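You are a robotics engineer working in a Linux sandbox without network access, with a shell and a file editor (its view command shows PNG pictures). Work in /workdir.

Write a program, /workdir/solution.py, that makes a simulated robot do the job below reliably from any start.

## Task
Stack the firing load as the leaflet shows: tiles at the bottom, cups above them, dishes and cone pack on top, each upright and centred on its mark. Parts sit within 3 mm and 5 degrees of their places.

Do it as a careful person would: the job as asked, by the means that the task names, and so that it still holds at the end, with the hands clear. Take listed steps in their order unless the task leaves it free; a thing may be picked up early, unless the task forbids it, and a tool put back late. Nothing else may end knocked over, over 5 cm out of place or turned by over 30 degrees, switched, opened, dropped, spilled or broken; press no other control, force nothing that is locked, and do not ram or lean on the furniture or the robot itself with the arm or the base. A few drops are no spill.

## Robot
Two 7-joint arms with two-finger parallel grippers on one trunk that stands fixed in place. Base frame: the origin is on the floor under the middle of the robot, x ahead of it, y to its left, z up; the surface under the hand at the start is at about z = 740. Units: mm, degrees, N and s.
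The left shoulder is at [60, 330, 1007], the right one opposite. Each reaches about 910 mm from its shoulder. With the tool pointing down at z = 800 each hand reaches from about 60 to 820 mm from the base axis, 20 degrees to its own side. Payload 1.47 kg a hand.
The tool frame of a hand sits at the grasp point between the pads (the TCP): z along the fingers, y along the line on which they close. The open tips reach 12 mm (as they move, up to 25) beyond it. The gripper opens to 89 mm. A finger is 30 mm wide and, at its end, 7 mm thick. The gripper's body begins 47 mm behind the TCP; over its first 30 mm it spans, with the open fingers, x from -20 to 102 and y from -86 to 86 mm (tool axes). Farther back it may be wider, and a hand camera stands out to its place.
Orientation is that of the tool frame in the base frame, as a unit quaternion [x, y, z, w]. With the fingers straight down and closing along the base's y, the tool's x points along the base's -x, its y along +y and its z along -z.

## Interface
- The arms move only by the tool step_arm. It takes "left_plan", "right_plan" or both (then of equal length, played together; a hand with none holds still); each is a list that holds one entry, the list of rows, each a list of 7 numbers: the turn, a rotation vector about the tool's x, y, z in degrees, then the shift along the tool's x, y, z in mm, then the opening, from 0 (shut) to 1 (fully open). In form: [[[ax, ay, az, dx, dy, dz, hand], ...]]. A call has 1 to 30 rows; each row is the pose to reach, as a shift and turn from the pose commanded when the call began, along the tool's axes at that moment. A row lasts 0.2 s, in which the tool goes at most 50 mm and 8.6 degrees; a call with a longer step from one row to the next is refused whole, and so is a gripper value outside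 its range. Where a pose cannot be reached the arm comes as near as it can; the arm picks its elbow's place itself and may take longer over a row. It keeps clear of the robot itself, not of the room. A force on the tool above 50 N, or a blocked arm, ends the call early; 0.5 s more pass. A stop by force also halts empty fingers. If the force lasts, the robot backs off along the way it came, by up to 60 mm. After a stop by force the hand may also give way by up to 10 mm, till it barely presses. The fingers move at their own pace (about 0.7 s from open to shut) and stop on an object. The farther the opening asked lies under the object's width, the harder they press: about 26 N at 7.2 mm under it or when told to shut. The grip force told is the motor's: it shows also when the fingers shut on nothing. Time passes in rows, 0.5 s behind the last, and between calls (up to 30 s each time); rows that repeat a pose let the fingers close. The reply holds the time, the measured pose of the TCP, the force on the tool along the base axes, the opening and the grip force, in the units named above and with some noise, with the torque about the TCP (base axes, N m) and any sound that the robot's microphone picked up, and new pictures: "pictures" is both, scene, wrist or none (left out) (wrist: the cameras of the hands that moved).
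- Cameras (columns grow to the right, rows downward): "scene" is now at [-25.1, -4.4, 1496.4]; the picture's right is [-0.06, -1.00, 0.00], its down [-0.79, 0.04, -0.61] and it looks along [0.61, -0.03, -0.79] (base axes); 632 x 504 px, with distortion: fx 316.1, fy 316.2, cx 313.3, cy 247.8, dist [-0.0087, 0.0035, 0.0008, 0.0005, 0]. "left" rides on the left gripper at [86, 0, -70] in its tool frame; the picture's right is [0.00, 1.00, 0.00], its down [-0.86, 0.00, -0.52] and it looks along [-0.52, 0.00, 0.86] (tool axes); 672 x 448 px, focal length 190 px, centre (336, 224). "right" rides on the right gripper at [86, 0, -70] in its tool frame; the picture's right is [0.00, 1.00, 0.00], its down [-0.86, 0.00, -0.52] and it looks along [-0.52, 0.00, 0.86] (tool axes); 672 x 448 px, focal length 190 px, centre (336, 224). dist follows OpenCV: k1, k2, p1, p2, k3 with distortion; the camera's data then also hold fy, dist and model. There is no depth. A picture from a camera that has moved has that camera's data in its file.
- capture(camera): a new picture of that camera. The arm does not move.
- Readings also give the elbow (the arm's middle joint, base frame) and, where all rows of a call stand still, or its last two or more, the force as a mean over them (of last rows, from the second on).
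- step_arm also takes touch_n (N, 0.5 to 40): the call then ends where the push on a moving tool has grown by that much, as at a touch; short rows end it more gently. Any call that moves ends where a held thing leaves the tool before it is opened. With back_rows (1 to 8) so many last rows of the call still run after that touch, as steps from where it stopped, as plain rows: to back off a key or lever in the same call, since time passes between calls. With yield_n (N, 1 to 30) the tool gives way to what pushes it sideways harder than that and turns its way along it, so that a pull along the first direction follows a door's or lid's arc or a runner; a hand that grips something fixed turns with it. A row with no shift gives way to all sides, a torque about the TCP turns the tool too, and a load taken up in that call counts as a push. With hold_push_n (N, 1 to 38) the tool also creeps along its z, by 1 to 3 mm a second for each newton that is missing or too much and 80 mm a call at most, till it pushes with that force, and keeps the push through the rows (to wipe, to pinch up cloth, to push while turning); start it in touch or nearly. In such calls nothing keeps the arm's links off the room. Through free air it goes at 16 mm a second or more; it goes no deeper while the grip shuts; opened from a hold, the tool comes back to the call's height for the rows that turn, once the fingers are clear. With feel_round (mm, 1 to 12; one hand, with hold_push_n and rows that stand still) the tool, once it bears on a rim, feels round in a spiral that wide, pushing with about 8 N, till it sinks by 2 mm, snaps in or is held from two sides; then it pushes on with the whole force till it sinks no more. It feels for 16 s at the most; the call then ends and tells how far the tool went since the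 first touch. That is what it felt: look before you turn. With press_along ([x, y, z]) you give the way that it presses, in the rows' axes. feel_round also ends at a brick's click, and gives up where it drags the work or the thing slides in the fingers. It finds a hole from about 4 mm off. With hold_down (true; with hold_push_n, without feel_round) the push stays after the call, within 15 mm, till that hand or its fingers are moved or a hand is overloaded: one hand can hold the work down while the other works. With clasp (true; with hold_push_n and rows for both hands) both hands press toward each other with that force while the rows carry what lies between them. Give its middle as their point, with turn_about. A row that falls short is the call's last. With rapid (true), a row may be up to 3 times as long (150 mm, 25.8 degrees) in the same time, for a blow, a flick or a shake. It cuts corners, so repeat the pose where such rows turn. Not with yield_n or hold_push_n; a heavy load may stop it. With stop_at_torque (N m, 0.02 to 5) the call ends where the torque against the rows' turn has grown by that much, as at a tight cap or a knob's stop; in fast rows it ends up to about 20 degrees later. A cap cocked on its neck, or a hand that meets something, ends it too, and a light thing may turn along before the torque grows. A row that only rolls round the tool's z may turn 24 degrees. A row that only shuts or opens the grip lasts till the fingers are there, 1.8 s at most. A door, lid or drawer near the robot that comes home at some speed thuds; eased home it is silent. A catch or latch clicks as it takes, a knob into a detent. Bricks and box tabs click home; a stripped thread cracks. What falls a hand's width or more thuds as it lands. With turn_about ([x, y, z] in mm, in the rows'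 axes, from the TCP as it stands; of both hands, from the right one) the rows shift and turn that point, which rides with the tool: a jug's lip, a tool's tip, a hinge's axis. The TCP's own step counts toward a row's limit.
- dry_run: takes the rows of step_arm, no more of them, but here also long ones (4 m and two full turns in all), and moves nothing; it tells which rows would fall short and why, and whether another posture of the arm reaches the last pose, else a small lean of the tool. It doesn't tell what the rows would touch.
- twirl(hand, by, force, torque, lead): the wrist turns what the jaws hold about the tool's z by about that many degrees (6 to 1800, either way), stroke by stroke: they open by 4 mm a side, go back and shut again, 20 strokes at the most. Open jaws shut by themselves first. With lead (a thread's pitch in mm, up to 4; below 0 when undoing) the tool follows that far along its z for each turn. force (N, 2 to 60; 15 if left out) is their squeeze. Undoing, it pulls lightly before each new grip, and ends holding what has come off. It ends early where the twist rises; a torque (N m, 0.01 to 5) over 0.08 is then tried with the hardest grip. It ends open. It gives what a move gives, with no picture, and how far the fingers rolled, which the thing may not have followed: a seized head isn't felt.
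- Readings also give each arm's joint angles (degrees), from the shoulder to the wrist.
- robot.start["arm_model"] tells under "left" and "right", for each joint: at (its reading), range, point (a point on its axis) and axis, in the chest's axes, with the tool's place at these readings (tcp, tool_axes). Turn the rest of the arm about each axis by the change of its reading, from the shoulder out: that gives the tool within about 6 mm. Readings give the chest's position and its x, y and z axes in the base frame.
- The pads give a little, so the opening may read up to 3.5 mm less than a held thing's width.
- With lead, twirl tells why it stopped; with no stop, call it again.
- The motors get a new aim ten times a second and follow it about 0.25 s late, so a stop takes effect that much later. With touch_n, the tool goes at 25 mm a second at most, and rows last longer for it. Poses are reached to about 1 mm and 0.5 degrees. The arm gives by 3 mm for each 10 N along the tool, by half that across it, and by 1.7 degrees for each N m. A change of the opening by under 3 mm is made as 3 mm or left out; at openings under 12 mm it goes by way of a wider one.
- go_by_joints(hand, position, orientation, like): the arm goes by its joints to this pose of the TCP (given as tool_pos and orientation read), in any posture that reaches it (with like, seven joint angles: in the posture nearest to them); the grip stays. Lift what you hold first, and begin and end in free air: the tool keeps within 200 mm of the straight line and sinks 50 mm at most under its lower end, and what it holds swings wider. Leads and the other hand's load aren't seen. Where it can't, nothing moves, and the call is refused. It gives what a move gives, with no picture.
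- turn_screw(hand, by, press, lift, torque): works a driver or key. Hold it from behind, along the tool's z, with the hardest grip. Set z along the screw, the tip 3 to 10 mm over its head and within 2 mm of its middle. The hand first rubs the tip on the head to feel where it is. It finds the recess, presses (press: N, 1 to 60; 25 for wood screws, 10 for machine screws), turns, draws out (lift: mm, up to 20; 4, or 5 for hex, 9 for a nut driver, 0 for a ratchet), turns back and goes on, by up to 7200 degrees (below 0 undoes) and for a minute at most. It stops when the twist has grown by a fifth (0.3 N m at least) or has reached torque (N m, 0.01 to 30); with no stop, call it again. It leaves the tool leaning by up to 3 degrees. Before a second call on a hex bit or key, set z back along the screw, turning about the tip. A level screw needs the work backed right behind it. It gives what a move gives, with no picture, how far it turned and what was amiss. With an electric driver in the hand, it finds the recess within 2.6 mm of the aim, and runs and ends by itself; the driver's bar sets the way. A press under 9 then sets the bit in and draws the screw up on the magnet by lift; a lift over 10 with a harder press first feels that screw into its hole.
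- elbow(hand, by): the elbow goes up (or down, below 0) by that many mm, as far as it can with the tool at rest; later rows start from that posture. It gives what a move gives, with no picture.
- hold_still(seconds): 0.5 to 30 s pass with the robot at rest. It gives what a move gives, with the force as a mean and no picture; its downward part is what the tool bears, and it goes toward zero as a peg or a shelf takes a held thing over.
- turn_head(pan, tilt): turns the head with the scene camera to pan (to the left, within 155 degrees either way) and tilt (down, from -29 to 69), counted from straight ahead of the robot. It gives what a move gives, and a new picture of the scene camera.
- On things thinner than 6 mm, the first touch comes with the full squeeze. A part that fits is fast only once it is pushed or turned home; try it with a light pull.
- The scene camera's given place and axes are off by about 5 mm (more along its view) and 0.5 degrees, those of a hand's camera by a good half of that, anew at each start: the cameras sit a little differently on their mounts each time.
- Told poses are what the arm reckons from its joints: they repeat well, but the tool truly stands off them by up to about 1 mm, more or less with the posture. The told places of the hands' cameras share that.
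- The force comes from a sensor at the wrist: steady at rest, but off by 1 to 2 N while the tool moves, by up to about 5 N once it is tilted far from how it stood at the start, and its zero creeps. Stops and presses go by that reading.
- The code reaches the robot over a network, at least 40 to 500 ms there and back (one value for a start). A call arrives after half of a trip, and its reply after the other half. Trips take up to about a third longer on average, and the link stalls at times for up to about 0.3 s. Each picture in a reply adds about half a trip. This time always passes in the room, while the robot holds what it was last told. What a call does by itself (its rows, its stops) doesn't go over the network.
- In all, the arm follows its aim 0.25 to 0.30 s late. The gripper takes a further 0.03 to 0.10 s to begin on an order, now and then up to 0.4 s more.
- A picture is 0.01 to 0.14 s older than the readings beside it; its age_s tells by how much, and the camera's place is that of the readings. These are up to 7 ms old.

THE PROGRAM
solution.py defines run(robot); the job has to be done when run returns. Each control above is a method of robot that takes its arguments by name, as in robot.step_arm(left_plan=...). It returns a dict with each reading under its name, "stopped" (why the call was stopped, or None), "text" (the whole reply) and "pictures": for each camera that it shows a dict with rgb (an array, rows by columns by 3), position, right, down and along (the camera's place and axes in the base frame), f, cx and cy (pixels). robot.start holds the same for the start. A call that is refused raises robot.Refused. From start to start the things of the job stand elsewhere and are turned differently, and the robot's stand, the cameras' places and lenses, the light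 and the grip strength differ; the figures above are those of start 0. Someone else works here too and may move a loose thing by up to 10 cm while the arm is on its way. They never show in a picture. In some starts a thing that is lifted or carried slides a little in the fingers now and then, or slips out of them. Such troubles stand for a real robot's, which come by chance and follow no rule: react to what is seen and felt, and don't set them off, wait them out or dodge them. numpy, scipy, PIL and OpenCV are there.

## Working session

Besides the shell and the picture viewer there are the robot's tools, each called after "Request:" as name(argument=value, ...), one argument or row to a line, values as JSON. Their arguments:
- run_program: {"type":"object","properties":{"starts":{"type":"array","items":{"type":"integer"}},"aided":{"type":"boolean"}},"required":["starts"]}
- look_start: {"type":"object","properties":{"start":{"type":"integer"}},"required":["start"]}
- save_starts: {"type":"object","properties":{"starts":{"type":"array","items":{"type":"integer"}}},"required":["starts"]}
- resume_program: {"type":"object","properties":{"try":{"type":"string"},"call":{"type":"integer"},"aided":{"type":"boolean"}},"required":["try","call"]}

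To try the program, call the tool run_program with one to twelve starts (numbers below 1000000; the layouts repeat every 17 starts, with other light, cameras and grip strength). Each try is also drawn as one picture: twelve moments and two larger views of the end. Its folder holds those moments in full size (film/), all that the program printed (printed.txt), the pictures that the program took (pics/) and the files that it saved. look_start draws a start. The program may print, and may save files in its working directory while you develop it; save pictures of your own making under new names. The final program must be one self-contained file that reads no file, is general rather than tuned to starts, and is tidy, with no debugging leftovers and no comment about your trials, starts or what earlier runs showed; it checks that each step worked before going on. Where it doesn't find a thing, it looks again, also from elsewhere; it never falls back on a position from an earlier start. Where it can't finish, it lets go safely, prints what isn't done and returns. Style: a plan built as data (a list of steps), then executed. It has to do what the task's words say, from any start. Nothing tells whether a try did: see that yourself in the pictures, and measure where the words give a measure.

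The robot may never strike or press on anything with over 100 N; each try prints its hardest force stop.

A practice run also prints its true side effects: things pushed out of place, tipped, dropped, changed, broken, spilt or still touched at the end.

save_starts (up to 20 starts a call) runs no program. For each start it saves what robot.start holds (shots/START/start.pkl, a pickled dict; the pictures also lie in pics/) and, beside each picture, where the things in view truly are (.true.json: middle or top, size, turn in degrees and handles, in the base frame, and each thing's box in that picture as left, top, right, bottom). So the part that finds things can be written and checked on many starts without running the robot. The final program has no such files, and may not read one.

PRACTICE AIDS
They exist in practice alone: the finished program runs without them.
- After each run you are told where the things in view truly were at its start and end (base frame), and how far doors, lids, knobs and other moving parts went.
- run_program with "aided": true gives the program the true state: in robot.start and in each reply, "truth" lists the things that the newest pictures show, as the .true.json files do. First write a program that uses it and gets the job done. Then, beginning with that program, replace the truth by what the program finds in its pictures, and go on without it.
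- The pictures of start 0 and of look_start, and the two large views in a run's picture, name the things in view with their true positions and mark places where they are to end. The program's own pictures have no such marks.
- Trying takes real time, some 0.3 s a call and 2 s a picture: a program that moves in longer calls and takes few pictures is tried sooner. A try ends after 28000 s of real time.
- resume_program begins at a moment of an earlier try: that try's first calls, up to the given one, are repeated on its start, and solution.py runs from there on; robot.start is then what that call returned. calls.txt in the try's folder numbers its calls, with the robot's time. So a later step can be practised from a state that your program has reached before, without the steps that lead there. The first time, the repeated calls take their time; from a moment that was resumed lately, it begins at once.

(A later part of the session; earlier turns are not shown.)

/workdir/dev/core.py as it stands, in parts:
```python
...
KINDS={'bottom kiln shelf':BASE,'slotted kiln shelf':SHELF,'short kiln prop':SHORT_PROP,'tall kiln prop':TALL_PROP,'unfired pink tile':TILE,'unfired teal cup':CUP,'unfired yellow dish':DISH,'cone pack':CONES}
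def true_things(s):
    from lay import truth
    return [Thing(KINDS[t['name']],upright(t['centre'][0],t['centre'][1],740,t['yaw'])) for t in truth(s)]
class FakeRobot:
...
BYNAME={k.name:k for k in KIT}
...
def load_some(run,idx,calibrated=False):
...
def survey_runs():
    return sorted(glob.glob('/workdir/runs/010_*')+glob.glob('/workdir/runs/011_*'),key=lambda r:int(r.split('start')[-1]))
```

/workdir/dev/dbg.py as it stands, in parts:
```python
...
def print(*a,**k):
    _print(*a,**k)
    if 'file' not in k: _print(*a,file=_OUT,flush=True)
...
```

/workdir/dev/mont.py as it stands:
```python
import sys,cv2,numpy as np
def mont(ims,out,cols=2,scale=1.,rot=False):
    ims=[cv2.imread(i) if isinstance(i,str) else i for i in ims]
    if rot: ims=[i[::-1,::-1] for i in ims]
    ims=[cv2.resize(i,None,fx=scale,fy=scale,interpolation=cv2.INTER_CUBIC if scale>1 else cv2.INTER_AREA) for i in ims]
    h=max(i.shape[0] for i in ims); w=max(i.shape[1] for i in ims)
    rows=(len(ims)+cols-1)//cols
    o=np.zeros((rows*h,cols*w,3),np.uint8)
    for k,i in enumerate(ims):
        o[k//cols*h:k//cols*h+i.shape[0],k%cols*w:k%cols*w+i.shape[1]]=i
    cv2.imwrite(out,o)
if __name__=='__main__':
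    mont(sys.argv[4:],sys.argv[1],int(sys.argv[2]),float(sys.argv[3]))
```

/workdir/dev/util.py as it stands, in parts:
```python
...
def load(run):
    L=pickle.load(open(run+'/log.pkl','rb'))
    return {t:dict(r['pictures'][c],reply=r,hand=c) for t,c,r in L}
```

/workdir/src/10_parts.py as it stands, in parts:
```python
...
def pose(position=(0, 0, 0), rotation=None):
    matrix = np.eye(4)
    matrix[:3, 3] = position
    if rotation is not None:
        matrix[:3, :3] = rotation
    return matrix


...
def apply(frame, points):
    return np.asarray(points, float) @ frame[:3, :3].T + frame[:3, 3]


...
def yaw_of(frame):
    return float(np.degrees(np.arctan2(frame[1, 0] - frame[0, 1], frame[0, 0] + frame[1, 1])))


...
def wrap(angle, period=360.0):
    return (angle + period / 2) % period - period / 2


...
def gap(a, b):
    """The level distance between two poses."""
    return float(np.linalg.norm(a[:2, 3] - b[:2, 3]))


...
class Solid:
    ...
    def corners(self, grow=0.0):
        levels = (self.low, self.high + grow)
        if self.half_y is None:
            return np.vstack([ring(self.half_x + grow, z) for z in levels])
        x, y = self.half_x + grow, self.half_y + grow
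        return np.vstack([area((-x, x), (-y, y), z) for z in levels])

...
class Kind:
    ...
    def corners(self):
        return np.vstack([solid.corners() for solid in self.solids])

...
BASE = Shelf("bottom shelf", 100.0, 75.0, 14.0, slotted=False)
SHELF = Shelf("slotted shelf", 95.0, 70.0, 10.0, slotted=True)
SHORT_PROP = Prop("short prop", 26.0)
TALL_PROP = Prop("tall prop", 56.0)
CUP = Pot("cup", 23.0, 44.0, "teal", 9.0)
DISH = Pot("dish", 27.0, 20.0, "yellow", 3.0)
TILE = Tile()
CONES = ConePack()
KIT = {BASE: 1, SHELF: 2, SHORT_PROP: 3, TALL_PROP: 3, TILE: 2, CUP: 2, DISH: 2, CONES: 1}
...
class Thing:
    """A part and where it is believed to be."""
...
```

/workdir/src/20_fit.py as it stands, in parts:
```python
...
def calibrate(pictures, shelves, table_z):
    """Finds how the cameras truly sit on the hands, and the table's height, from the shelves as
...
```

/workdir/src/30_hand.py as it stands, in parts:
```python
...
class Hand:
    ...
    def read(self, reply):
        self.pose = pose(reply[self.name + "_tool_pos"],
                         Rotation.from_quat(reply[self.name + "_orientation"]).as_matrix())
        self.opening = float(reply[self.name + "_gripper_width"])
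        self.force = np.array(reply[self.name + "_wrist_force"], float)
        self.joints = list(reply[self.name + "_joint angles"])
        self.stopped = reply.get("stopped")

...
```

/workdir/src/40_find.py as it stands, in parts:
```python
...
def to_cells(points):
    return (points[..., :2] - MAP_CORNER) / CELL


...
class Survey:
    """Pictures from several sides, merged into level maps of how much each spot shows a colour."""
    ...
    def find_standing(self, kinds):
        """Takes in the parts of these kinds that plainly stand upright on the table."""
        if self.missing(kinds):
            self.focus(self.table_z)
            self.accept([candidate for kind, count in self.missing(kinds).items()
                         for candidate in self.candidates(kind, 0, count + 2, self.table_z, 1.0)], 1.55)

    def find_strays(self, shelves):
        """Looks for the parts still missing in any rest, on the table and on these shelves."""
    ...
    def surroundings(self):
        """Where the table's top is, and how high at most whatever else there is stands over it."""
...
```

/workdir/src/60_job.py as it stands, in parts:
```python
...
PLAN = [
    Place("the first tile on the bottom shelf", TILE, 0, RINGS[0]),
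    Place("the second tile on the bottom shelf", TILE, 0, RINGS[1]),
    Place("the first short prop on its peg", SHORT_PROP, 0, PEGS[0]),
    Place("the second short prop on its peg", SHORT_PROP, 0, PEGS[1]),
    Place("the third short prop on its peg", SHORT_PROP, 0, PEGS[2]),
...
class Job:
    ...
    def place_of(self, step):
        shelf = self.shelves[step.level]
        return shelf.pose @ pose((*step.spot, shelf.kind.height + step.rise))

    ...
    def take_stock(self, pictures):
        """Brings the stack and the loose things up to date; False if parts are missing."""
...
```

```bash
cd /workdir && cat dev/build.py dev/dbg.py dev/core.py dev/det.py dev/dry.py dev/tables.py
```

```text
import glob,sys
src=''.join(open(f).read() for f in sorted(glob.glob('/workdir/src/*.py')))
if 'final' in sys.argv:
    src=''.join(l for l in src.splitlines(True) if not l.rstrip().endswith('# DBG'))
else:
    src+=open('/workdir/dev/dbg.py').read()
    for a in sys.argv[1:]: src+='\n'+open(a).read()
open('/workdir/solution.py','w').write(src)
compile(src,'solution.py','exec')
print(len(src.splitlines()),'lines')


# ---- development aids
import pickle as _pk
_LOG=[]; _SNAPS=[]
np.set_printoptions(precision=2,suppress=True,linewidth=200)
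_OUT=open('notes.txt','w')
def note(*a):
    print(*[('%.2f'%x if isinstance(x,(float,np.floating)) else x) for x in a],flush=True,file=_OUT)
_print=print
def print(*a,**k):
    _print(*a,**k)
    if 'file' not in k: _print(*a,file=_OUT,flush=True)
def snap(kind,frame,pictures,others=()):
    pic=pictures[-1]; size=260
    u,v=pic.project(apply(frame,[0,0,kind.height/2]))
    half=min(260,int(max(20,1.3*np.abs(pic.project(apply(frame,np.vstack([s.corners() for s in kind.solids])))-(u,v)).max())))
    s=size/(2*half); u0,v0=u-half,v-half
    im=cv2.warpAffine(np.ascontiguousarray(pic.rgb[:,:,::-1]),np.array([[s,0,-u0*s],[0,s,-v0*s]]),(size,size),flags=cv2.INTER_CUBIC)
    t=Trace(pic,kind,frame,others,3.)
    if len(t.local):
        off,w=t.peaks(1.)
        for p,o,ww in zip(t.pixels,off,w):
            q=np.clip((p-(u0,v0))*s,-999,999)
            cv2.circle(im,(int(q[0]*16),int(q[1]*16)),14,(0,255,0) if abs(o)<.9 and ww>.3 else (0,0,255),-1,cv2.LINE_AA,4)
    im=np.ascontiguousarray(im[::-1,::-1]); _SNAPS.append(im)
    cv2.putText(im,'%d p%s'%(len(_SNAPS)-1,getattr(pic,'index','')),(2,14),0,.5,(0,255,255),1)
    note('   snap',len(_SNAPS)-1,'pic',getattr(pic,'index',''))
_KINDS={'bottom kiln shelf':BASE,'slotted kiln shelf':SHELF,'short kiln prop':SHORT_PROP,'tall kiln prop':TALL_PROP,'unfired pink tile':TILE,'unfired teal cup':CUP,'unfired yellow dish':DISH,'cone pack':CONES}
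_HALF={BASE:10,SHELF:5,SHORT_PROP:21,TALL_PROP:36,TILE:4.2,CUP:22,DISH:10,CONES:18}
def _true(thing,pic,P=None):
    c=apply(thing.pose if P is None else P,[0,0,_HALF[thing.kind]])
    ts=[t for t in (pic.truth or []) if _KINDS.get(t['name']) is thing.kind]
    return (min(ts,key=lambda t:np.linalg.norm(t['centre']-c)),c) if ts else (None,c)
def true_of(thing,pic,P=None):
    t,c=_true(thing,pic,P)
    return '| true %s yaw %s tilt %s d %s'%(t['centre'],t['yaw'],t['tilt'],np.round(t['centre']-c,1)) if t else ''
def true_hold(hand,pic):
    t,c=_true(hand.held,pic)
    if t and (np.linalg.norm(t['centre']-c)>3.5 or abs(t['tilt']-tilt_of(hand.held.pose))>2.5):
        print('MISHELD',hand.held.kind.name,'pic',pic.index,_LOG[pic.index]['tag'],np.round(hand.pose[:3,:3].T@(t['centre']-c),1),t['tilt'],t['yaw'])
def check_stock(table,pictures):
    seen=[]
    for p in pictures[::-1]:
        for t in p.truth or []:
            k=_KINDS.get(t['name'])
            if k is None or any(np.linalg.norm(np.subtract(t['centre'],o))<5 for o in seen): continue
            seen.append(t['centre'])
            d=min([np.linalg.norm(apply(o.pose,[0,0,_HALF[k]])-t['centre']) for o in table.things if o.kind is k]+[999])
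            if d>5: print('UNFOUND',t['name'],t['centre'],t['yaw'],t['tilt'],round(d))
def report(job,step,thing,pic):
    t,c=_true(thing,pic)
    if t:
        d=np.subtract(t['centre'],apply(job.place_of(step),[0,0,_HALF[thing.kind]]))
        note('placed',step.words,'true',d.round(1),t['tilt'])
        if np.linalg.norm(d)>3.6 or t['tilt']>1.5: print('OFF',step.words,d.round(1),t['tilt'])
def tag(pic,name,thing=None):
    e=_LOG[pic.index]; e['tag']=name
    e['thing']=next((i for i,t in enumerate(_JOB[0].table.things) if t is thing),None)
    return pic
def tag_last(name,thing=None):
    e=_LOG[-1]; e['tag']=name; e['thing']=next((i for i,t in enumerate(_JOB[0].table.things) if t is thing),None)
def tag_all(pics,name,thing=None):
    for p in pics: tag(p,name,thing)
def _logged_look(self):
    r=self.robot.capture(camera=self.name)
    p=self.picture(r['pictures'][self.name]); p.index=len(_LOG); p.truth=r.get('truth')
    job=_JOB[0]; ts=job.table.things
    _LOG.append(dict(hand=self.name,tool=self.pose.copy(),opening=self.opening,told=p.told,focal=p.focal,mount=self.mount.copy(),
        png=cv2.imencode('.png',p.rgb)[1],held=self.held.kind.name if self.held else None,in_hand=self.in_hand,tag='',truth=p.truth,
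        thing=None,force=self.force,joints=self.joints,
        things=[(t.kind.name,t.pose.copy(),t is job.base or t in job.done.values()) for t in ts],z=job.table.z))
    return p
Hand.look=_logged_look
_JOB=[]
_init=Job.__init__
def _job_init(self,robot):
    _JOB.append(self); _init(self,robot)
Job.__init__=_job_init
_run=run
def run(robot):
    import traceback,time
    t0=time.process_time()
    try: _run(robot)
    except Exception: print(traceback.format_exc())
    finally:
        print('cpu',round(time.process_time()-t0),'pictures',len(_LOG))
        _pk.dump(dict(log=_LOG,snaps=[cv2.imencode('.jpg',s)[1] for s in _SNAPS]),open('log.pkl','wb'))
import glob,sys,os
_ns=globals()
for _f in sorted(glob.glob('/workdir/src/*.py')):
    exec(compile(open(_f).read(),_f,'exec'),_ns)
import pickle
sys.path.insert(0,'/workdir/dev')
from mont import mont
def overlay(pic,kind,frame,others=(),half=None,size=396,flip=True):
    u,v=pic.project(apply(frame,[0,0,kind.height/2]))
    if half is None: half=int(max(20,1.25*np.abs(pic.project(apply(frame,np.vstack([s.corners() for s in kind.solids])))-(u,v)).max()))
    half=min(half,300)
    s=size/(2*half); u0,v0=u-half,v-half
    M=np.array([[s,0,-u0*s],[0,s,-v0*s]])
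    im=cv2.warpAffine(np.ascontiguousarray(pic.rgb[:,:,::-1]),M,(size,size),flags=cv2.INTER_CUBIC)
    t=Trace(pic,kind,frame,others,3.)
    if len(t.local):
        off,w=t.peaks(1.)
        for p,o,ww in zip(t.pixels,off,w):
            q=(p-(u0,v0))*s
            cv2.circle(im,(int(q[0]*16),int(q[1]*16)),20,(0,255,0) if abs(o)<.9 and ww>.4 else (0,0,255),-1,cv2.LINE_AA,4)
    return np.ascontiguousarray(im[::-1,::-1]) if flip else im
import json
KINDS={'bottom kiln shelf':BASE,'slotted kiln shelf':SHELF,'short kiln prop':SHORT_PROP,'tall kiln prop':TALL_PROP,'unfired pink tile':TILE,'unfired teal cup':CUP,'unfired yellow dish':DISH,'cone pack':CONES}
def true_things(s):
    from lay import truth
    return [Thing(KINDS[t['name']],upright(t['centre'][0],t['centre'][1],740,t['yaw'])) for t in truth(s)]
class FakeRobot:
    class Refused(Exception): pass
    def __init__(s,start): s.start=start
def start_pics(s):
    d=pickle.load(open(f'/workdir/shots/{s}/start.pkl','rb')); r=FakeRobot(d)
    return [Hand(r,h).picture(d['pictures'][h]) for h in('left','right')]+[Picture(d['pictures']['scene'],np.zeros(6))]
SHOTS=sorted(int(x) for x in os.listdir('/workdir/shots'))
np.set_printoptions(precision=2,suppress=True,linewidth=200)
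def note(*a): print(*[('%.2f'%x if isinstance(x,(float,np.floating)) else x) for x in a],flush=True)
def snap(*a,**k): pass
def tag(p,*a): return p
def tag_last(*a): pass
def tag_all(*a): pass
def true_of(*a): return ''
def check_stock(*a): pass
def true_hold(*a): pass
def report(*a): pass
BYNAME={k.name:k for k in KIT}
def load_log(run):
    d=pickle.load(open(run+'/log.pkl','rb')); r=FakeRobot(pickle.load(open('/workdir/shots/0/start.pkl','rb')))
    H={h:Hand(r,h) for h in('left','right')}; out=[]
    for i,e in enumerate(d['log']):
        h=H[e['hand']]; h.pose,h.opening=e['tool'],e['opening']; T=e['told']
        p=h.picture(dict(rgb=cv2.imdecode(e['png'],1),f=e['focal'][0],cx=336,cy=224,position=T[:3,3],right=T[:3,0],down=T[:3,1],along=T[:3,2]))
        p.entry=e; p.index=i; p.things=[Thing(BYNAME[n],P) for n,P,s in e['things']]; out.append(p); h.mount[:]=e['mount']
    return out,H
def load_some(run,idx,calibrated=False):
    d=pickle.load(open(run+'/log.pkl','rb')); r=FakeRobot(pickle.load(open('/workdir/shots/0/start.pkl','rb')))
    H={h:Hand(r,h) for h in('left','right')}; out=[]
    for i in idx:
        e=d['log'][i]
        h=H[e['hand']]; h.pose,h.opening=e['tool'],e['opening']; T=e['told']
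        p=h.picture(dict(rgb=cv2.imdecode(e['png'],1),f=e['focal'][0],cx=336,cy=224,position=T[:3,3],right=T[:3,0],down=T[:3,1],along=T[:3,2]))
        p.entry=e; p.index=i; p.truth=e.get('truth'); p.things=[Thing(BYNAME[n],P) for n,P,s in e['things']]; out.append(p)
        if calibrated: h.mount[:]=e['mount']
    return out,H
def survey_runs():
    return sorted(glob.glob('/workdir/runs/010_*')+glob.glob('/workdir/runs/011_*'),key=lambda r:int(r.split('start')[-1]))
import sys; sys.path.insert(0,'/workdir/dev')
from core import *
import core,time,collections
cv2.setNumThreads(1)
log=[]
core.note=lambda *a:log.append(a)
runs=survey_runs()
if len(sys.argv)>1: runs=runs[int(sys.argv[1])::int(sys.argv[2])]
for run in runs:
    P,H=load_some(run,range(12)); s=int(run.split('start')[-1]); T=true_things(s%17)
    t0=time.process_time(); log.clear()
    S=Survey(P,740.); sh=S.find({BASE:1,SHELF:2},740.)
    z=calibrate(P,sh,sh,740.)
    S=Survey(P,z,sh)
    for g in ((CUP,DISH,TILE,CONES),(TALL_PROP,SHORT_PROP)): S.find({k:KIT[k] for k in g},z)
    top,B=S.surroundings()
    err=[]
    for f in S.things:
        t=min((t for t in T if t.kind is f.kind),key=lambda t:gap(t.pose,f.pose))
        err.append((gap(t.pose,f.pose),abs(wrap(yaw_of(t.pose)-yaw_of(f.pose),f.kind.symmetry)) if f.kind.symmetry else 0))
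    print('==',s,'z %.1f'%z,len(S.things),'%.1fs'%(time.process_time()-t0),'worst',np.max(err,0))
    out=[]
    for k in KIT:
        tr=[];fa=[]
        for a in log:
            if a[0]=='  candidate' and a[1]==k.name:
                d=min(np.linalg.norm(t.pose[:2,3]-a[3][:2]) for t in T if t.kind is k)
                (tr if d<9 else fa).append((round(a[2],2),round(a[5],2)))
        out.append('%s %s/%s'%(k.name[:5],min(tr,key=sum) if tr else None,max(fa,key=sum) if fa else ''))
    print('   ',*out)
    im=cv2.applyColorMap(np.clip(B*1.5,0,255).astype(np.uint8),cv2.COLORMAP_JET); im[top]=(80,80,80)
    for t in S.things: cv2.polylines(im,[cv2.convexHull(to_cells(apply(t.pose,t.kind.solids[0].corners())).astype(np.int32))],True,(255,255,255))
    cv2.imwrite('dev/bulk%02d.png'%s,im.transpose(1,0,2)[::-1,::-1])
import sys; sys.path.insert(0,'/workdir/dev')
from core import *
import core,time
L=[]
core.note=lambda *a:L.append(a)
def play(self,frames,**o):
    if 'touch_n' in o and self.held: frames=[shifted(frames[-1],8*UP)]
    self.pose=self.aim=frames[-1]; self.stopped=None
    self.opening=self.asked if self.asked>0 else W[0]
    sp=min(self.spare_reach(f) for f in frames)
    if sp<0: print('   REACH',self.name,round(sp),frames[-1][:3,3])
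    if self.held: H.append(max((f@self.in_hand)[2,3] for f in frames)-740)
    return True
W=[0];H=[]
Hand.play=play; Hand.look=lambda s:None; Hand.cramped=False
Job.measure=lambda *a,**k:True
Job.check_hold=lambda *a:None
Job.confirm=lambda *a:None
_pick=Job.pick
def pick(self,thing,route):
    W[0]=thing.kind.grip_width; H.clear(); _pick(self,thing,route)
Job.pick=pick
for s in [int(a) for a in sys.argv[1:]]:
    d=pickle.load(open('/workdir/dev/table%02d.pkl'%s,'rb'))
    job=Job(FakeRobot(pickle.load(open('/workdir/shots/0/start.pkl','rb'))))
    T=job.table; T.z,T.top,T.bulk=d['z'],d['top'],d['bulk']; T.things=[Thing(BYNAME[n],P) for n,P in d['things']]
    job.base=next(t for t in T.things if t.kind is BASE)
    for h in job.hands: h.pose=h.aim=job.station(h,*PARKED)
    t0=time.process_time(); out=[]
    try:
        while len(job.done)<len(PLAN):
            step=next(x for x in PLAN if x not in job.done); L.clear()
            job.place(step) if isinstance(step,Place) else job.review(step)
            for a in L:
                if a[0]=='=====': out.append('%s%.1f/%d/h%d'%(a[2][0],a[3],a[4],max(H)))
            if step.words.startswith('the check'): job.look_round(VIEWS); job.look_round(OTHER_VIEWS)
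    except Setback as e: print('SETBACK',step.words,e)
    print(s,'%.0fs'%(time.process_time()-t0),*out)
import sys; sys.path.insert(0,'/workdir/dev')
from core import *
import core
core.note=lambda *a:None
out={}
for run in survey_runs()[int(sys.argv[1])::2]:
    P,H=load_some(run,range(12)); s=int(run.split('start')[-1])
    S=Survey(P,740.); sh=S.find({BASE:1,SHELF:2},740.)
    z=calibrate(P,sh,sh,740.)
    S=Survey(P,z,sh)
    for g in ((CUP,DISH,TILE,CONES),(TALL_PROP,SHORT_PROP)): S.find({k:KIT[k] for k in g},z)
    top,B=S.surroundings()
    pickle.dump(dict(z=z,things=[(t.kind.name,t.pose) for t in S.things],top=top,bulk=B),open('/workdir/dev/table%02d.pkl'%s,'wb'))
```

```bash
cd /workdir && cat > dev/det.py <<'EOF'
import sys; sys.path.insert(0,'/workdir/dev')
from core import *
import core,time,collections
cv2.setNumThreads(1)
log=[]
core.note=lambda *a:log.append(a)
runs=survey_runs()
if len(sys.argv)>1: runs=runs[int(sys.argv[1])::int(sys.argv[2])]
for run in runs:
    P,H=load_some(run,range(12)); s=int(run.split('start')[-1]); T=true_things(s%17)
    t0=time.process_time(); log.clear()
    S=Survey(P,740.); S.find_standing((BASE,SHELF))
    z=calibrate(P,S.things,740.)
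    S=Survey(P,z)
    for g in ((BASE,SHELF),(CUP,DISH,TILE,CONES),(TALL_PROP,SHORT_PROP)): S.find_standing(g)
    n=len(S.things)
    S.find_strays([t for t in S.things if isinstance(t.kind,Shelf)])
    top,B=S.surroundings()
    err=[]
    for f in S.things:
        t=min((t for t in T if t.kind is f.kind),key=lambda t:gap(t.pose,f.pose))
        err.append((gap(t.pose,f.pose),abs(wrap(yaw_of(t.pose)-yaw_of(f.pose),f.kind.symmetry)) if f.kind.symmetry else 0))
    print('==',s,'z %.1f'%z,n,len(S.things),'%.1fs'%(time.process_time()-t0),'worst',np.max(err,0))
    out=[]
    for k in KIT:
        tr=[];fa=[]
        for a in log:
            if a[0]=='  candidate' and a[1]==k.name:
                d=min(np.linalg.norm(t.pose[:2,3]-a[3][:2]) for t in T if t.kind is k)
                (tr if d<9 else fa).append((round(a[2],2),round(a[5],2)))
        out.append('%s %s/%s'%(k.name[:5],min(tr,key=sum) if tr else None,max(fa,key=sum) if fa else ''))
    print('   ',*out)
    pickle.dump(dict(z=z,things=[(t.kind.name,t.pose) for t in S.things],top=top,bulk=B),open('/workdir/dev/table%02d.pkl'%s,'wb'))
    im=cv2.applyColorMap(np.clip(B*1.5,0,255).astype(np.uint8),cv2.COLORMAP_JET); im[top]=(80,80,80)
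    for t in S.things: cv2.polylines(im,[cv2.convexHull(to_cells(apply(t.pose,t.kind.solids[0].corners())).astype(np.int32))],True,(255,255,255))
    cv2.imwrite('dev/bulk%02d.png'%s,im.transpose(1,0,2)[::-1,::-1])
EOF
export OMP_NUM_THREADS=1; (python3 dev/det.py 0 2 > dev/d0.txt 2>&1 &); python3 dev/det.py 1 2 > dev/d1.txt 2>&1; sleep 5; cat dev/d0.txt dev/d1.txt
```

```text
== 1 z 740.5 16 16 36.7s worst [1.45 0.49]
    botto (0.92, 0.49)/(0.74, 0.25) slott (0.93, 0.41)/(0.63, 0.17) short (1.03, 0.89)/(0.71, 0.61) tall  (0.93, 0.89)/ tile (0.98, 0.91)/ cup (1.1, 0.84)/ dish (1.13, 0.82)/ cone  (1.09, 0.91)/(0.56, 0.38)
== 3 z 740.4 16 16 38.2s worst [1.13 0.72]
    botto (0.93, 0.31)/(0.76, 0.29) slott (0.85, 0.34)/ short (1.05, 0.85)/(0.72, 0.61) tall  (0.95, 0.85)/(0.73, 0.4) tile (0.97, 0.92)/ cup (1.14, 0.71)/ dish (1.12, 0.67)/ cone  (1.09, 0.89)/(0.73, 0.68)
== 5 z 740.6 16 16 40.2s worst [2.34 0.5 ]
    botto (0.92, 0.27)/(0.76, 0.26) slott (0.85, 0.32)/(0.59, 0.09) short (0.82, 0.94)/(0.76, 0.55) tall  (0.95, 0.82)/(0.67, 0.4) tile (0.97, 0.89)/ cup (1.13, 0.85)/ dish (1.12, 0.73)/ cone  (1.01, 0.86)/(0.68, 0.62)
== 7 z 740.4 16 16 37.2s worst [1.03 0.84]
    botto (0.95, 0.36)/(0.74, 0.28) slott (0.86, 0.45)/(0.61, 0.28) short (1.04, 0.81)/(0.71, 0.63) tall  (0.96, 0.92)/(0.77, 0.41) tile (0.99, 0.93)/ cup (1.13, 0.92)/ dish (1.15, 0.79)/ cone  (0.98, 0.94)/(0.66, 0.66)
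== 9 z 740.2 16 16 37.9s worst [1.69 0.41]
    botto (0.94, 0.41)/(0.73, 0.31) slott (0.92, 0.38)/(0.58, 0.15) short (1.02, 0.85)/(0.7, 0.59) tall  (0.83, 0.92)/(0.7, 0.38) tile (0.98, 0.97)/ cup (1.07, 0.85)/ dish (1.1, 0.98)/ cone  (1.01, 0.75)/(0.61, 0.32)
== 11 z 740.5 16 16 38.9s worst [1.54 0.68]
    botto (0.88, 0.72)/(0.74, 0.23) slott (0.82, 0.5)/(0.55, 0.34) short (1.02, 0.85)/(0.7, 0.63) tall  (0.74, 0.96)/(0.88, 0.45) tile (0.96, 0.93)/ cup (1.06, 0.92)/ dish (1.13, 0.94)/(0.62, 0.15) cone  (1.06, 0.91)/(0.57, 0.1)
== 13 z 740.7 16 16 40.0s worst [1.38 0.63]
    botto (0.95, 0.56)/(0.78, 0.31) slott (0.9, 0.48)/(0.57, 0.16) short (1.01, 0.86)/(0.71, 0.6) tall  (0.92, 0.83)/(0.73, 0.53) tile (0.96, 0.86)/ cup (1.1, 0.85)/ dish (1.15, 0.81)/(0.56, 0.19) cone  (1.11, 0.79)/(0.67, 0.7)
== 15 z 740.0 16 16 40.2s worst [1.01 0.63]
    botto (0.95, 0.54)/(0.77, 0.28) slott (0.89, 0.45)/(0.58, 0.14) short (1.06, 0.92)/(0.71, 0.56) tall  (0.95, 0.83)/(0.71, 0.49) tile (0.98, 0.97)/ cup (1.1, 0.9)/ dish (1.11, 0.94)/ cone  (1.0, 0.7)/(0.68, 0.68)
== 2 z 741.0 16 16 40.6s worst [1.76 0.63]
    botto (0.94, 0.3)/(0.75, 0.31) slott (0.88, 0.38)/(0.64, 0.18) short (1.02, 0.91)/(0.73, 0.59) tall  (0.94, 0.86)/(0.76, 0.31) tile (0.98, 0.98)/ cup (1.12, 0.81)/ dish (1.14, 0.9)/(0.59, 0.28) cone  (1.03, 0.93)/(0.6, 0.12)
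== 4 z 740.2 16 16 37.1s worst [2.01 0.38]
    botto (0.95, 0.65)/(0.74, 0.27) slott (0.94, 0.45)/(0.58, 0.09) short (1.02, 0.83)/(0.73, 0.62) tall  (0.73, 0.91)/(0.69, 0.39) tile (0.97, 0.97)/ cup (1.14, 0.72)/ dish (1.11, 0.96)/ cone  (1.09, 0.9)/
== 6 z 739.7 16 16 37.5s worst [1.24 0.44]
    botto (0.92, 0.33)/(0.75, 0.28) slott (0.82, 0.28)/(0.61, 0.28) short (0.82, 0.86)/(0.76, 0.55) tall  (0.94, 0.88)/(0.72, 0.4) tile (0.97, 0.86)/ cup (1.09, 0.74)/ dish (1.16, 0.89)/(0.59, 0.2) cone  (1.08, 0.95)/(0.7, 0.27)
== 8 z 740.2 16 16 39.9s worst [1.39 0.51]
    botto (0.95, 0.47)/(0.73, 0.27) slott (0.88, 0.59)/(0.56, 0.17) short (1.06, 0.9)/(0.73, 0.61) tall  (0.8, 0.96)/(0.68, 0.37) tile (0.98, 0.87)/ cup (1.07, 0.89)/ dish (1.16, 0.95)/ cone  (1.07, 0.97)/(0.69, 0.64)
== 10 z 740.5 16 16 40.0s worst [2.18 0.46]
    botto (0.95, 0.38)/(0.73, 0.24) slott (0.94, 0.31)/(0.61, 0.19) short (0.79, 0.85)/(0.81, 0.48) tall  (0.88, 0.9)/(0.74, 0.47) tile (0.96, 1.0)/ cup (1.09, 0.92)/ dish (1.18, 0.83)/ cone  (1.04, 0.82)/(0.61, 0.35)
== 12 z 740.0 16 16 38.7s worst [1.01 0.7 ]
    botto (0.96, 0.61)/(0.74, 0.29) slott (0.9, 0.46)/ short (1.04, 0.92)/(0.72, 0.64) tall  (0.81, 0.96)/(0.68, 0.53) tile (0.98, 0.93)/ cup (1.07, 0.88)/ dish (1.17, 0.78)/ cone  (1.12, 0.76)/(0.7, 0.3)
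== 14 z 740.3 16 16 38.8s worst [1.67 0.71]
    botto (0.97, 0.71)/(0.75, 0.27) slott (0.92, 0.63)/(0.57, 0.38) short (1.01, 0.77)/(0.69, 0.59) tall  (0.9, 0.86)/(0.74, 0.38) tile (0.98, 0.87)/ cup (1.1, 0.83)/ dish (1.16, 0.82)/ cone  (1.1, 0.69)/(0.57, 0.39)
== 16 z 740.6 16 16 38.9s worst [1.3 0.5]
    botto (0.95, 0.41)/(0.75, 0.29) slott (0.94, 0.43)/(0.58, 0.13) short (1.06, 0.9)/(0.77, 0.6) tall  (0.91, 0.9)/(0.58, 0.42) tile (0.97, 0.78)/ cup (1.1, 0.87)/ dish (1.13, 0.86)/(0.58, 0.22) cone  (1.06, 0.97)/(0.61, 0.35)
```

```bash
cd /workdir && cat > dev/stock.py <<'EOF'
# usage: stock.py RUN first last   -- Job.take_stock on logged survey pictures
import sys; sys.path.insert(0,'/workdir/dev')
from core import *
import core,time
cv2.setNumThreads(1)
run,a,b=sys.argv[1],int(sys.argv[2]),int(sys.argv[3])
if '-q' in sys.argv: core.note=lambda *a:None
P,H=load_some(run,range(a,b+1),True)
e=P[0].entry
job=Job(FakeRobot(pickle.load(open('/workdir/shots/0/start.pkl','rb'))))
job.table.z=e['z']
st=[Thing(BYNAME[n],Pp) for n,Pp,s in e['things'] if s]
job.base=next((t for t in st if t.kind is BASE),None)
st=[t for t in st if t is not job.base]
for step in PLAN:
    if not st: break
    if isinstance(step,Review): job.done[step]=None; continue
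    pl=job.place_of(step)
    c=[t for t in st if t.kind is step.kind and np.linalg.norm(t.pose[:3,3]-pl[:3,3])<6]
    if c: job.done[step]=c[0]; st.remove(c[0])
print('done',len(job.done),'left over',st)
t0=time.process_time()
print('complete',job.take_stock(P),'%.0fs'%(time.process_time()-t0),'done',len(job.done))
HALF={BASE:10,SHELF:5,SHORT_PROP:21,TALL_PROP:36,TILE:4.2,CUP:22,DISH:10,CONES:18}
truth=[]
for p in P[::-1]:
    for t in p.truth or []:
        if t['name'] in KINDS and not any(np.linalg.norm(np.subtract(t['centre'],o['centre']))<5 for o in truth): truth.append(t)
for t in job.table.things:
    c=apply(t.pose,[0,0,HALF[t.kind]])
    ts=[x for x in truth if KINDS[x['name']] is t.kind]
    x=min(ts,key=lambda x:np.linalg.norm(x['centre']-c)) if ts else None
    print('%-14s'%t.kind.name,'S' if t in job.stacked else ' ',t.roll,c,'%.0f'%yaw_of(t.pose),'| d',(x['centre']-c,x['yaw'],x['tilt']) if x else '')
EOF
export OMP_NUM_THREADS=1; (python3 dev/stock.py runs/012_start37 80 91 > dev/d0.txt 2>&1 &) ; python3 dev/stock.py runs/012_start43 0 11 > dev/d1.txt 2>&1; sleep 15; cat dev/d0.txt dev/d1.txt; for r in runs/012_start*; do echo $r $(grep -c "^stock" $r/notes.txt); done
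```

```text
done 7 left over []
measure slotted shelf [640.48 -91.96 780.53] -91.44 moved [-0.71  0.49 -0.03] 0.94 4.75 
  candidate slotted shelf 0.89 [711.06 210.74 740.56] -75.70 0.97 4.72 0
  candidate slotted shelf 0.57 [804.31 102.46 740.56] -128.05 0.16 4.75 0
  candidate cup 1.16 [ 570.18 -296.65  740.56] 0.00 0.85 4.73 0
  candidate dish 1.14 [ 492.43 -422.27  740.56] 0.00 0.77 2.10 0
  candidate dish 1.14 [ 577.02 -392.12  740.56] 0.00 0.76 3.64 0
  candidate cone pack 1.05 [527.35  77.4  740.56] 6.70 0.77 4.14 0
  candidate cone pack 0.72 [629.96 593.96 740.56] -179.99 0.69 1.95 0
  candidate cone pack 0.71 [628.22 539.23 740.56] 16.44 0.18 2.36 0
  candidate tall prop 0.97 [473.54 136.31 740.56] 0.00 0.83 3.50 0
  candidate tall prop 0.92 [512.25 320.91 740.56] 0.00 0.92 3.70 0
  candidate tall prop 0.89 [509.78 -36.88 740.56] 0.00 0.84 4.92 0
  candidate cup 1.17 [ 509.27 -181.2   763.28] -27.16 0.72 5.43 90
  candidate cup 1.18 [ 497.91 -203.98  784.56] 0.00 0.28 5.39 180
stock []
complete True 21s done 7
bottom shelf   S 0 [640.51 -91.69 750.53] -91 | d (array([-0.51, -1.31, -0.53]), -91.0, 0)
tile           S 0 [642.   -32.43 758.73] -91 | d (array([ 0.  , -0.57, -0.73]), 89.0, 0)
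tile           S 0 [ 639.67 -150.88  758.73] -91 | d (array([ 0.33, -1.12, -0.73]), -92.0, 0)
short prop     S 0 [696.56 -14.78 775.53] -91 | d (array([-0.56, -1.22, -0.53]), 115.0, 0)
short prop     S 0 [ 692.71 -170.01  775.53] -91 | d (array([-0.71, -1.99, -0.53]), 168.0, 0)
short prop     S 0 [586.88 -90.66 775.53] -91 | d (array([ 0.12, -1.34, -0.53]), 99.0, 0)
slotted shelf  S 0 [640.48 -91.96 785.53] -91 | d (array([-0.48, -0.04, -0.53]), -92.0, 0)
slotted shelf    0 [711.06 210.74 745.56] -76 | d (array([ 0.94, -0.74, -0.56]), -76.0, 0)
cup              0 [ 570.18 -296.65  762.56] 0 | d (array([-1.18, -1.35, -0.56]), -110.0, 0)
dish             0 [ 492.43 -422.27  750.56] 0 | d (array([-0.43,  0.27, -0.56]), -85.0, 0)
dish             0 [ 577.02 -392.12  750.56] 0 | d (array([-1.02,  0.12, -0.56]), -90.0, 0)
cone pack        0 [527.35  77.4  758.56] 7 | d (array([-0.35, -0.4 , -0.56]), 8.0, 0)
tall prop        0 [512.25 320.91 776.56] 0 | d (array([ 0.75,  0.09, -0.56]), 166.0, 0)
tall prop        0 [473.54 136.31 776.56] 0 | d (array([ 0.46, -0.31, -0.56]), -24.0, 0)
tall prop        0 [509.78 -36.88 776.56] 0 | d (array([ 0.22, -0.12, -0.56]), -25.0, 0)
cup              90 [ 499.23 -200.78  763.28] -27 | d (array([-1.23, -1.22, -1.28]), -30.0, 87)
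done 0 left over []
  candidate bottom shelf 0.93 [593.81  66.4  740.  ] -174.40 0.55 4.97 0
  candidate bottom shelf 0.72 [655.78 303.84 740.  ] 96.70 0.22 4.53 0
  candidate bottom shelf 0.69 [ 680.55 -284.57  740.  ] 91.59 0.23 4.60 0
  candidate slotted shelf 0.94 [650.76 304.79 740.  ] 91.12 0.77 4.55 0
  candidate slotted shelf 0.92 [ 678.31 -284.48  740.  ] 87.64 0.48 4.66 0
  candidate slotted shelf 0.57 [756.89 229.4  740.  ] -90.86 0.17 4.69 0
  candidate cup 0.84 [ 530.61 -152.4   740.  ] 0.00 0.47 4.83 0
  candidate cup 0.79 [ 547.12 -272.12  740.  ] 0.00 0.48 5.00 0
  candidate dish 1.05 [ 494.94 -402.04  740.  ] 0.00 0.64 2.00 0
  candidate dish 1.04 [ 406.91 -428.99  740.  ] 0.00 0.66 2.09 0
  candidate tile 0.82 [ 419.54 -179.51  740.  ] 46.68 0.53 3.95 0
  candidate tile 0.80 [ 407.23 -267.09  740.  ] 42.65 0.43 4.52 0
  candidate cone pack 0.92 [397.47 -41.11 740.  ] 11.45 0.48 2.54 0
  candidate cone pack 0.60 [564.37 575.54 740.  ] 90.29 0.34 2.55 0
  candidate tall prop 0.88 [619.91 -55.53 740.  ] 0.00 0.70 4.89 0
  candidate tall prop 0.85 [474.9  -73.83 740.  ] 0.00 0.42 3.68 0
  candidate tall prop 0.76 [454.99 117.08 740.  ] 0.00 0.84 2.87 0
  candidate tall prop 0.66 [527.42 201.3  740.  ] 0.00 0.36 5.28 0
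  candidate tall prop 0.61 [ 541.75 -269.33  740.  ] 0.00 0.34 4.92 0
  candidate short prop 1.03 [528.12 201.95 740.  ] 0.00 0.58 5.62 0
  candidate short prop 0.97 [ 643.1  -109.12  740.  ] 0.00 0.70 4.88 0
  candidate short prop 0.94 [404.79 169.06 740.  ] 0.00 0.75 3.58 0
  candidate short prop 0.70 [620.33 -56.   740.  ] 0.00 0.55 4.85 0
  candidate short prop 0.57 [474.71 -73.2  740.  ] 0.00 0.43 3.58 0
  candidate tall prop 0.85 [474.9  -73.83 740.  ] 0.00 0.42 3.68 0
  candidate tall prop 0.61 [ 541.75 -269.33  740.  ] 0.00 0.34 4.92 0
  candidate tall prop 0.61 [804.17 713.55 751.85] -30.26 0.54 3.01 90
  candidate tall prop 0.61 [283.44 504.   751.85] 0.40 0.46 1.55 90
  candidate tile 0.82 [ 419.54 -179.51  740.  ] 46.68 0.53 3.95 0
  candidate tile 0.80 [ 407.23 -267.09  740.  ] 42.65 0.43 4.52 0
  candidate cup 0.84 [ 530.61 -152.4   740.  ] 0.00 0.47 4.83 0
  candidate cup 0.78 [ 547.12 -272.12  740.  ] 0.00 0.48 5.00 0
  candidate cup 0.63 [ 535.45 -126.21  762.72] -18.60 0.28 5.18 90
  candidate cup 0.61 [ 528.39 -131.72  784.  ] 0.00 0.08 4.50 180
  candidate cone pack 0.92 [397.47 -41.11 740.  ] 11.45 0.48 2.54 0
  candidate cone pack 0.60 [564.37 575.54 740.  ] 90.29 0.34 2.55 0
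  candidate cone pack 0.69 [599.7  575.21 749.  ] 148.86 0.10 2.75 90
  candidate cone pack 0.67 [579.22 581.32 749.  ] 179.90 0.30 2.75 90
  candidate cone pack 0.68 [603.84 594.1  749.  ] -175.26 0.30 1.86 270
  candidate cone pack 0.63 [577.87 592.38 749.  ] -172.88 0.48 1.95 270
  candidate tall prop 0.70 [626.07  11.93 765.85] 93.59 0.36 4.56 90
  candidate tall prop 0.67 [573.02   6.5  765.85] -84.56 0.38 5.91 90
  candidate tall prop 0.75 [604.01 210.35 761.85] -163.05 0.31 4.94 90
  candidate tall prop 0.74 [600.98 330.98 761.85] -179.69 0.39 3.85 90
  candidate tall prop 0.76 [ 626.45 -263.06  761.85] -165.10 0.34 4.96 90
  candidate tall prop 0.73 [ 616.02 -307.38  761.85] -4.22 0.39 4.10 90
stock ['tall prop', 'tile', 'cup', 'cone pack']
complete False 72s done 0
slotted shelf    0 [650.76 304.79 745.  ] 91 | d (array([0.24, 1.21, 0.  ]), 91.0, 0)
bottom shelf   S 0 [593.81  66.4  750.  ] -174 | d (array([0.19, 0.6 , 0.  ]), -174.0, 0)
slotted shelf    0 [ 678.31 -284.48  745.  ] 88 | d (array([ 0.69, -1.52,  0.  ]), 88.0, 0)
dish             0 [ 406.91 -428.99  750.  ] 0 | d (array([0.09, 1.99, 0.  ]), 88.0, 0)
dish             0 [ 494.94 -402.04  750.  ] 0 | d (array([2.06, 1.04, 0.  ]), 52.0, 0)
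short prop       0 [404.79 169.06 761.  ] 0 | d (array([1.21, 1.94, 0.  ]), 32.0, 0)
short prop       0 [ 643.1  -109.12  761.  ] 0 | d (array([-0.1 ,  2.12,  0.  ]), 106.0, 0)
short prop       0 [528.12 201.95 761.  ] 0 | d (array([1.88, 1.05, 0.  ]), -147.0, 0)
tall prop        0 [454.99 117.08 776.  ] 0 | d (array([1.01, 0.92, 0.  ]), 76.0, 0)
tall prop        0 [619.91 -55.53 776.  ] 0 | d (array([-0.91,  2.53,  0.  ]), -10.0, 0)
tile             0 [ 419.54 -179.51  744.2 ] 47 | d (array([ 0.46,  2.51, -0.2 ]), 47.0, 0)
runs/012_start34 4
runs/012_start35 2
runs/012_start36 2
runs/012_start37 8
runs/012_start38 7
runs/012_start39 7
runs/012_start40 3
runs/012_start41 2
runs/012_start42 1
runs/012_start43 1
runs/012_start44 2
runs/012_start45 2
```

```bash
cd /workdir && python3 - <<'EOF'
import re
s=open('dev/stock.py').read()
s=s.replace("e=P[0].entry\n","e=P[0].entry\nLOG=pickle.load(open(run+'/log.pkl','rb'))['log']\nfor x in LOG: H[x['hand']].mount[:]=x['mount']\ne['z']=LOG[-1]['z']\n")
open('dev/stock.py','w').write(s)
EOF
cat > dev/surveys.py <<'EOF'
import pickle,sys,numpy as np
for run in sys.argv[1:]:
    L=pickle.load(open(run+'/log.pkl','rb'))['log']
    out=[]
    for i,e in enumerate(L):
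        if e['hand']=='left' and np.linalg.norm(e['tool'][:2,3]-(500,380))<3: out.append((i,sum(s for _,_,s in e['things'])))
        if e['hand']=='left' and np.linalg.norm(e['tool'][:2,3]-(430,300))<3: out.append(('o',i))
    print(run,len(L),out)
EOF
python3 dev/surveys.py runs/012_start3[4-9] runs/012_start4* runs/010_start5; grep -n "UNFOUND\|MISHELD\|At the\|stock" runs/012_start43/notes.txt runs/010_start5/notes.txt | head -30
```

```text
runs/012_start34 153 [(0, 0), (14, 1), (127, 13), (140, 13)]
runs/012_start35 160 [(0, 0), (104, 11)]
runs/012_start36 151 [(0, 0), (71, 8)]
runs/012_start37 148 [(0, 0), (45, 5), (80, 7), ('o', 92), (108, 8), ('o', 120), (128, 8), ('o', 140)]
runs/012_start38 205 [(0, 0), (145, 14), ('o', 157), (165, 14), ('o', 177), (185, 14), ('o', 197)]
runs/012_start39 198 [(0, 0), (138, 15), ('o', 150), (158, 15), ('o', 170), (178, 15), ('o', 190)]
runs/012_start40 136 [(0, 0), (112, 13), (124, 13)]
runs/012_start41 151 [(0, 0), (105, 12)]
runs/012_start42 141 [(0, 0)]
runs/012_start43 133 [(0, 0), (121, 13)]
runs/012_start44 151 [(0, 0), (63, 7)]
runs/012_start45 135 [(0, 0), (72, 8)]
runs/010_start5 183 [(0, 0), (59, 6), (132, 12), (145, 12), (158, 12), (171, 12)]
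runs/012_start43/notes.txt:29:stock dict_values([0, 0, 0, 0, 0, 0, 0, 0])
runs/012_start43/notes.txt:406:    if not self.take_stock(pictures):
runs/012_start43/notes.txt:408:  File "solution.py", line 1271, in take_stock
```

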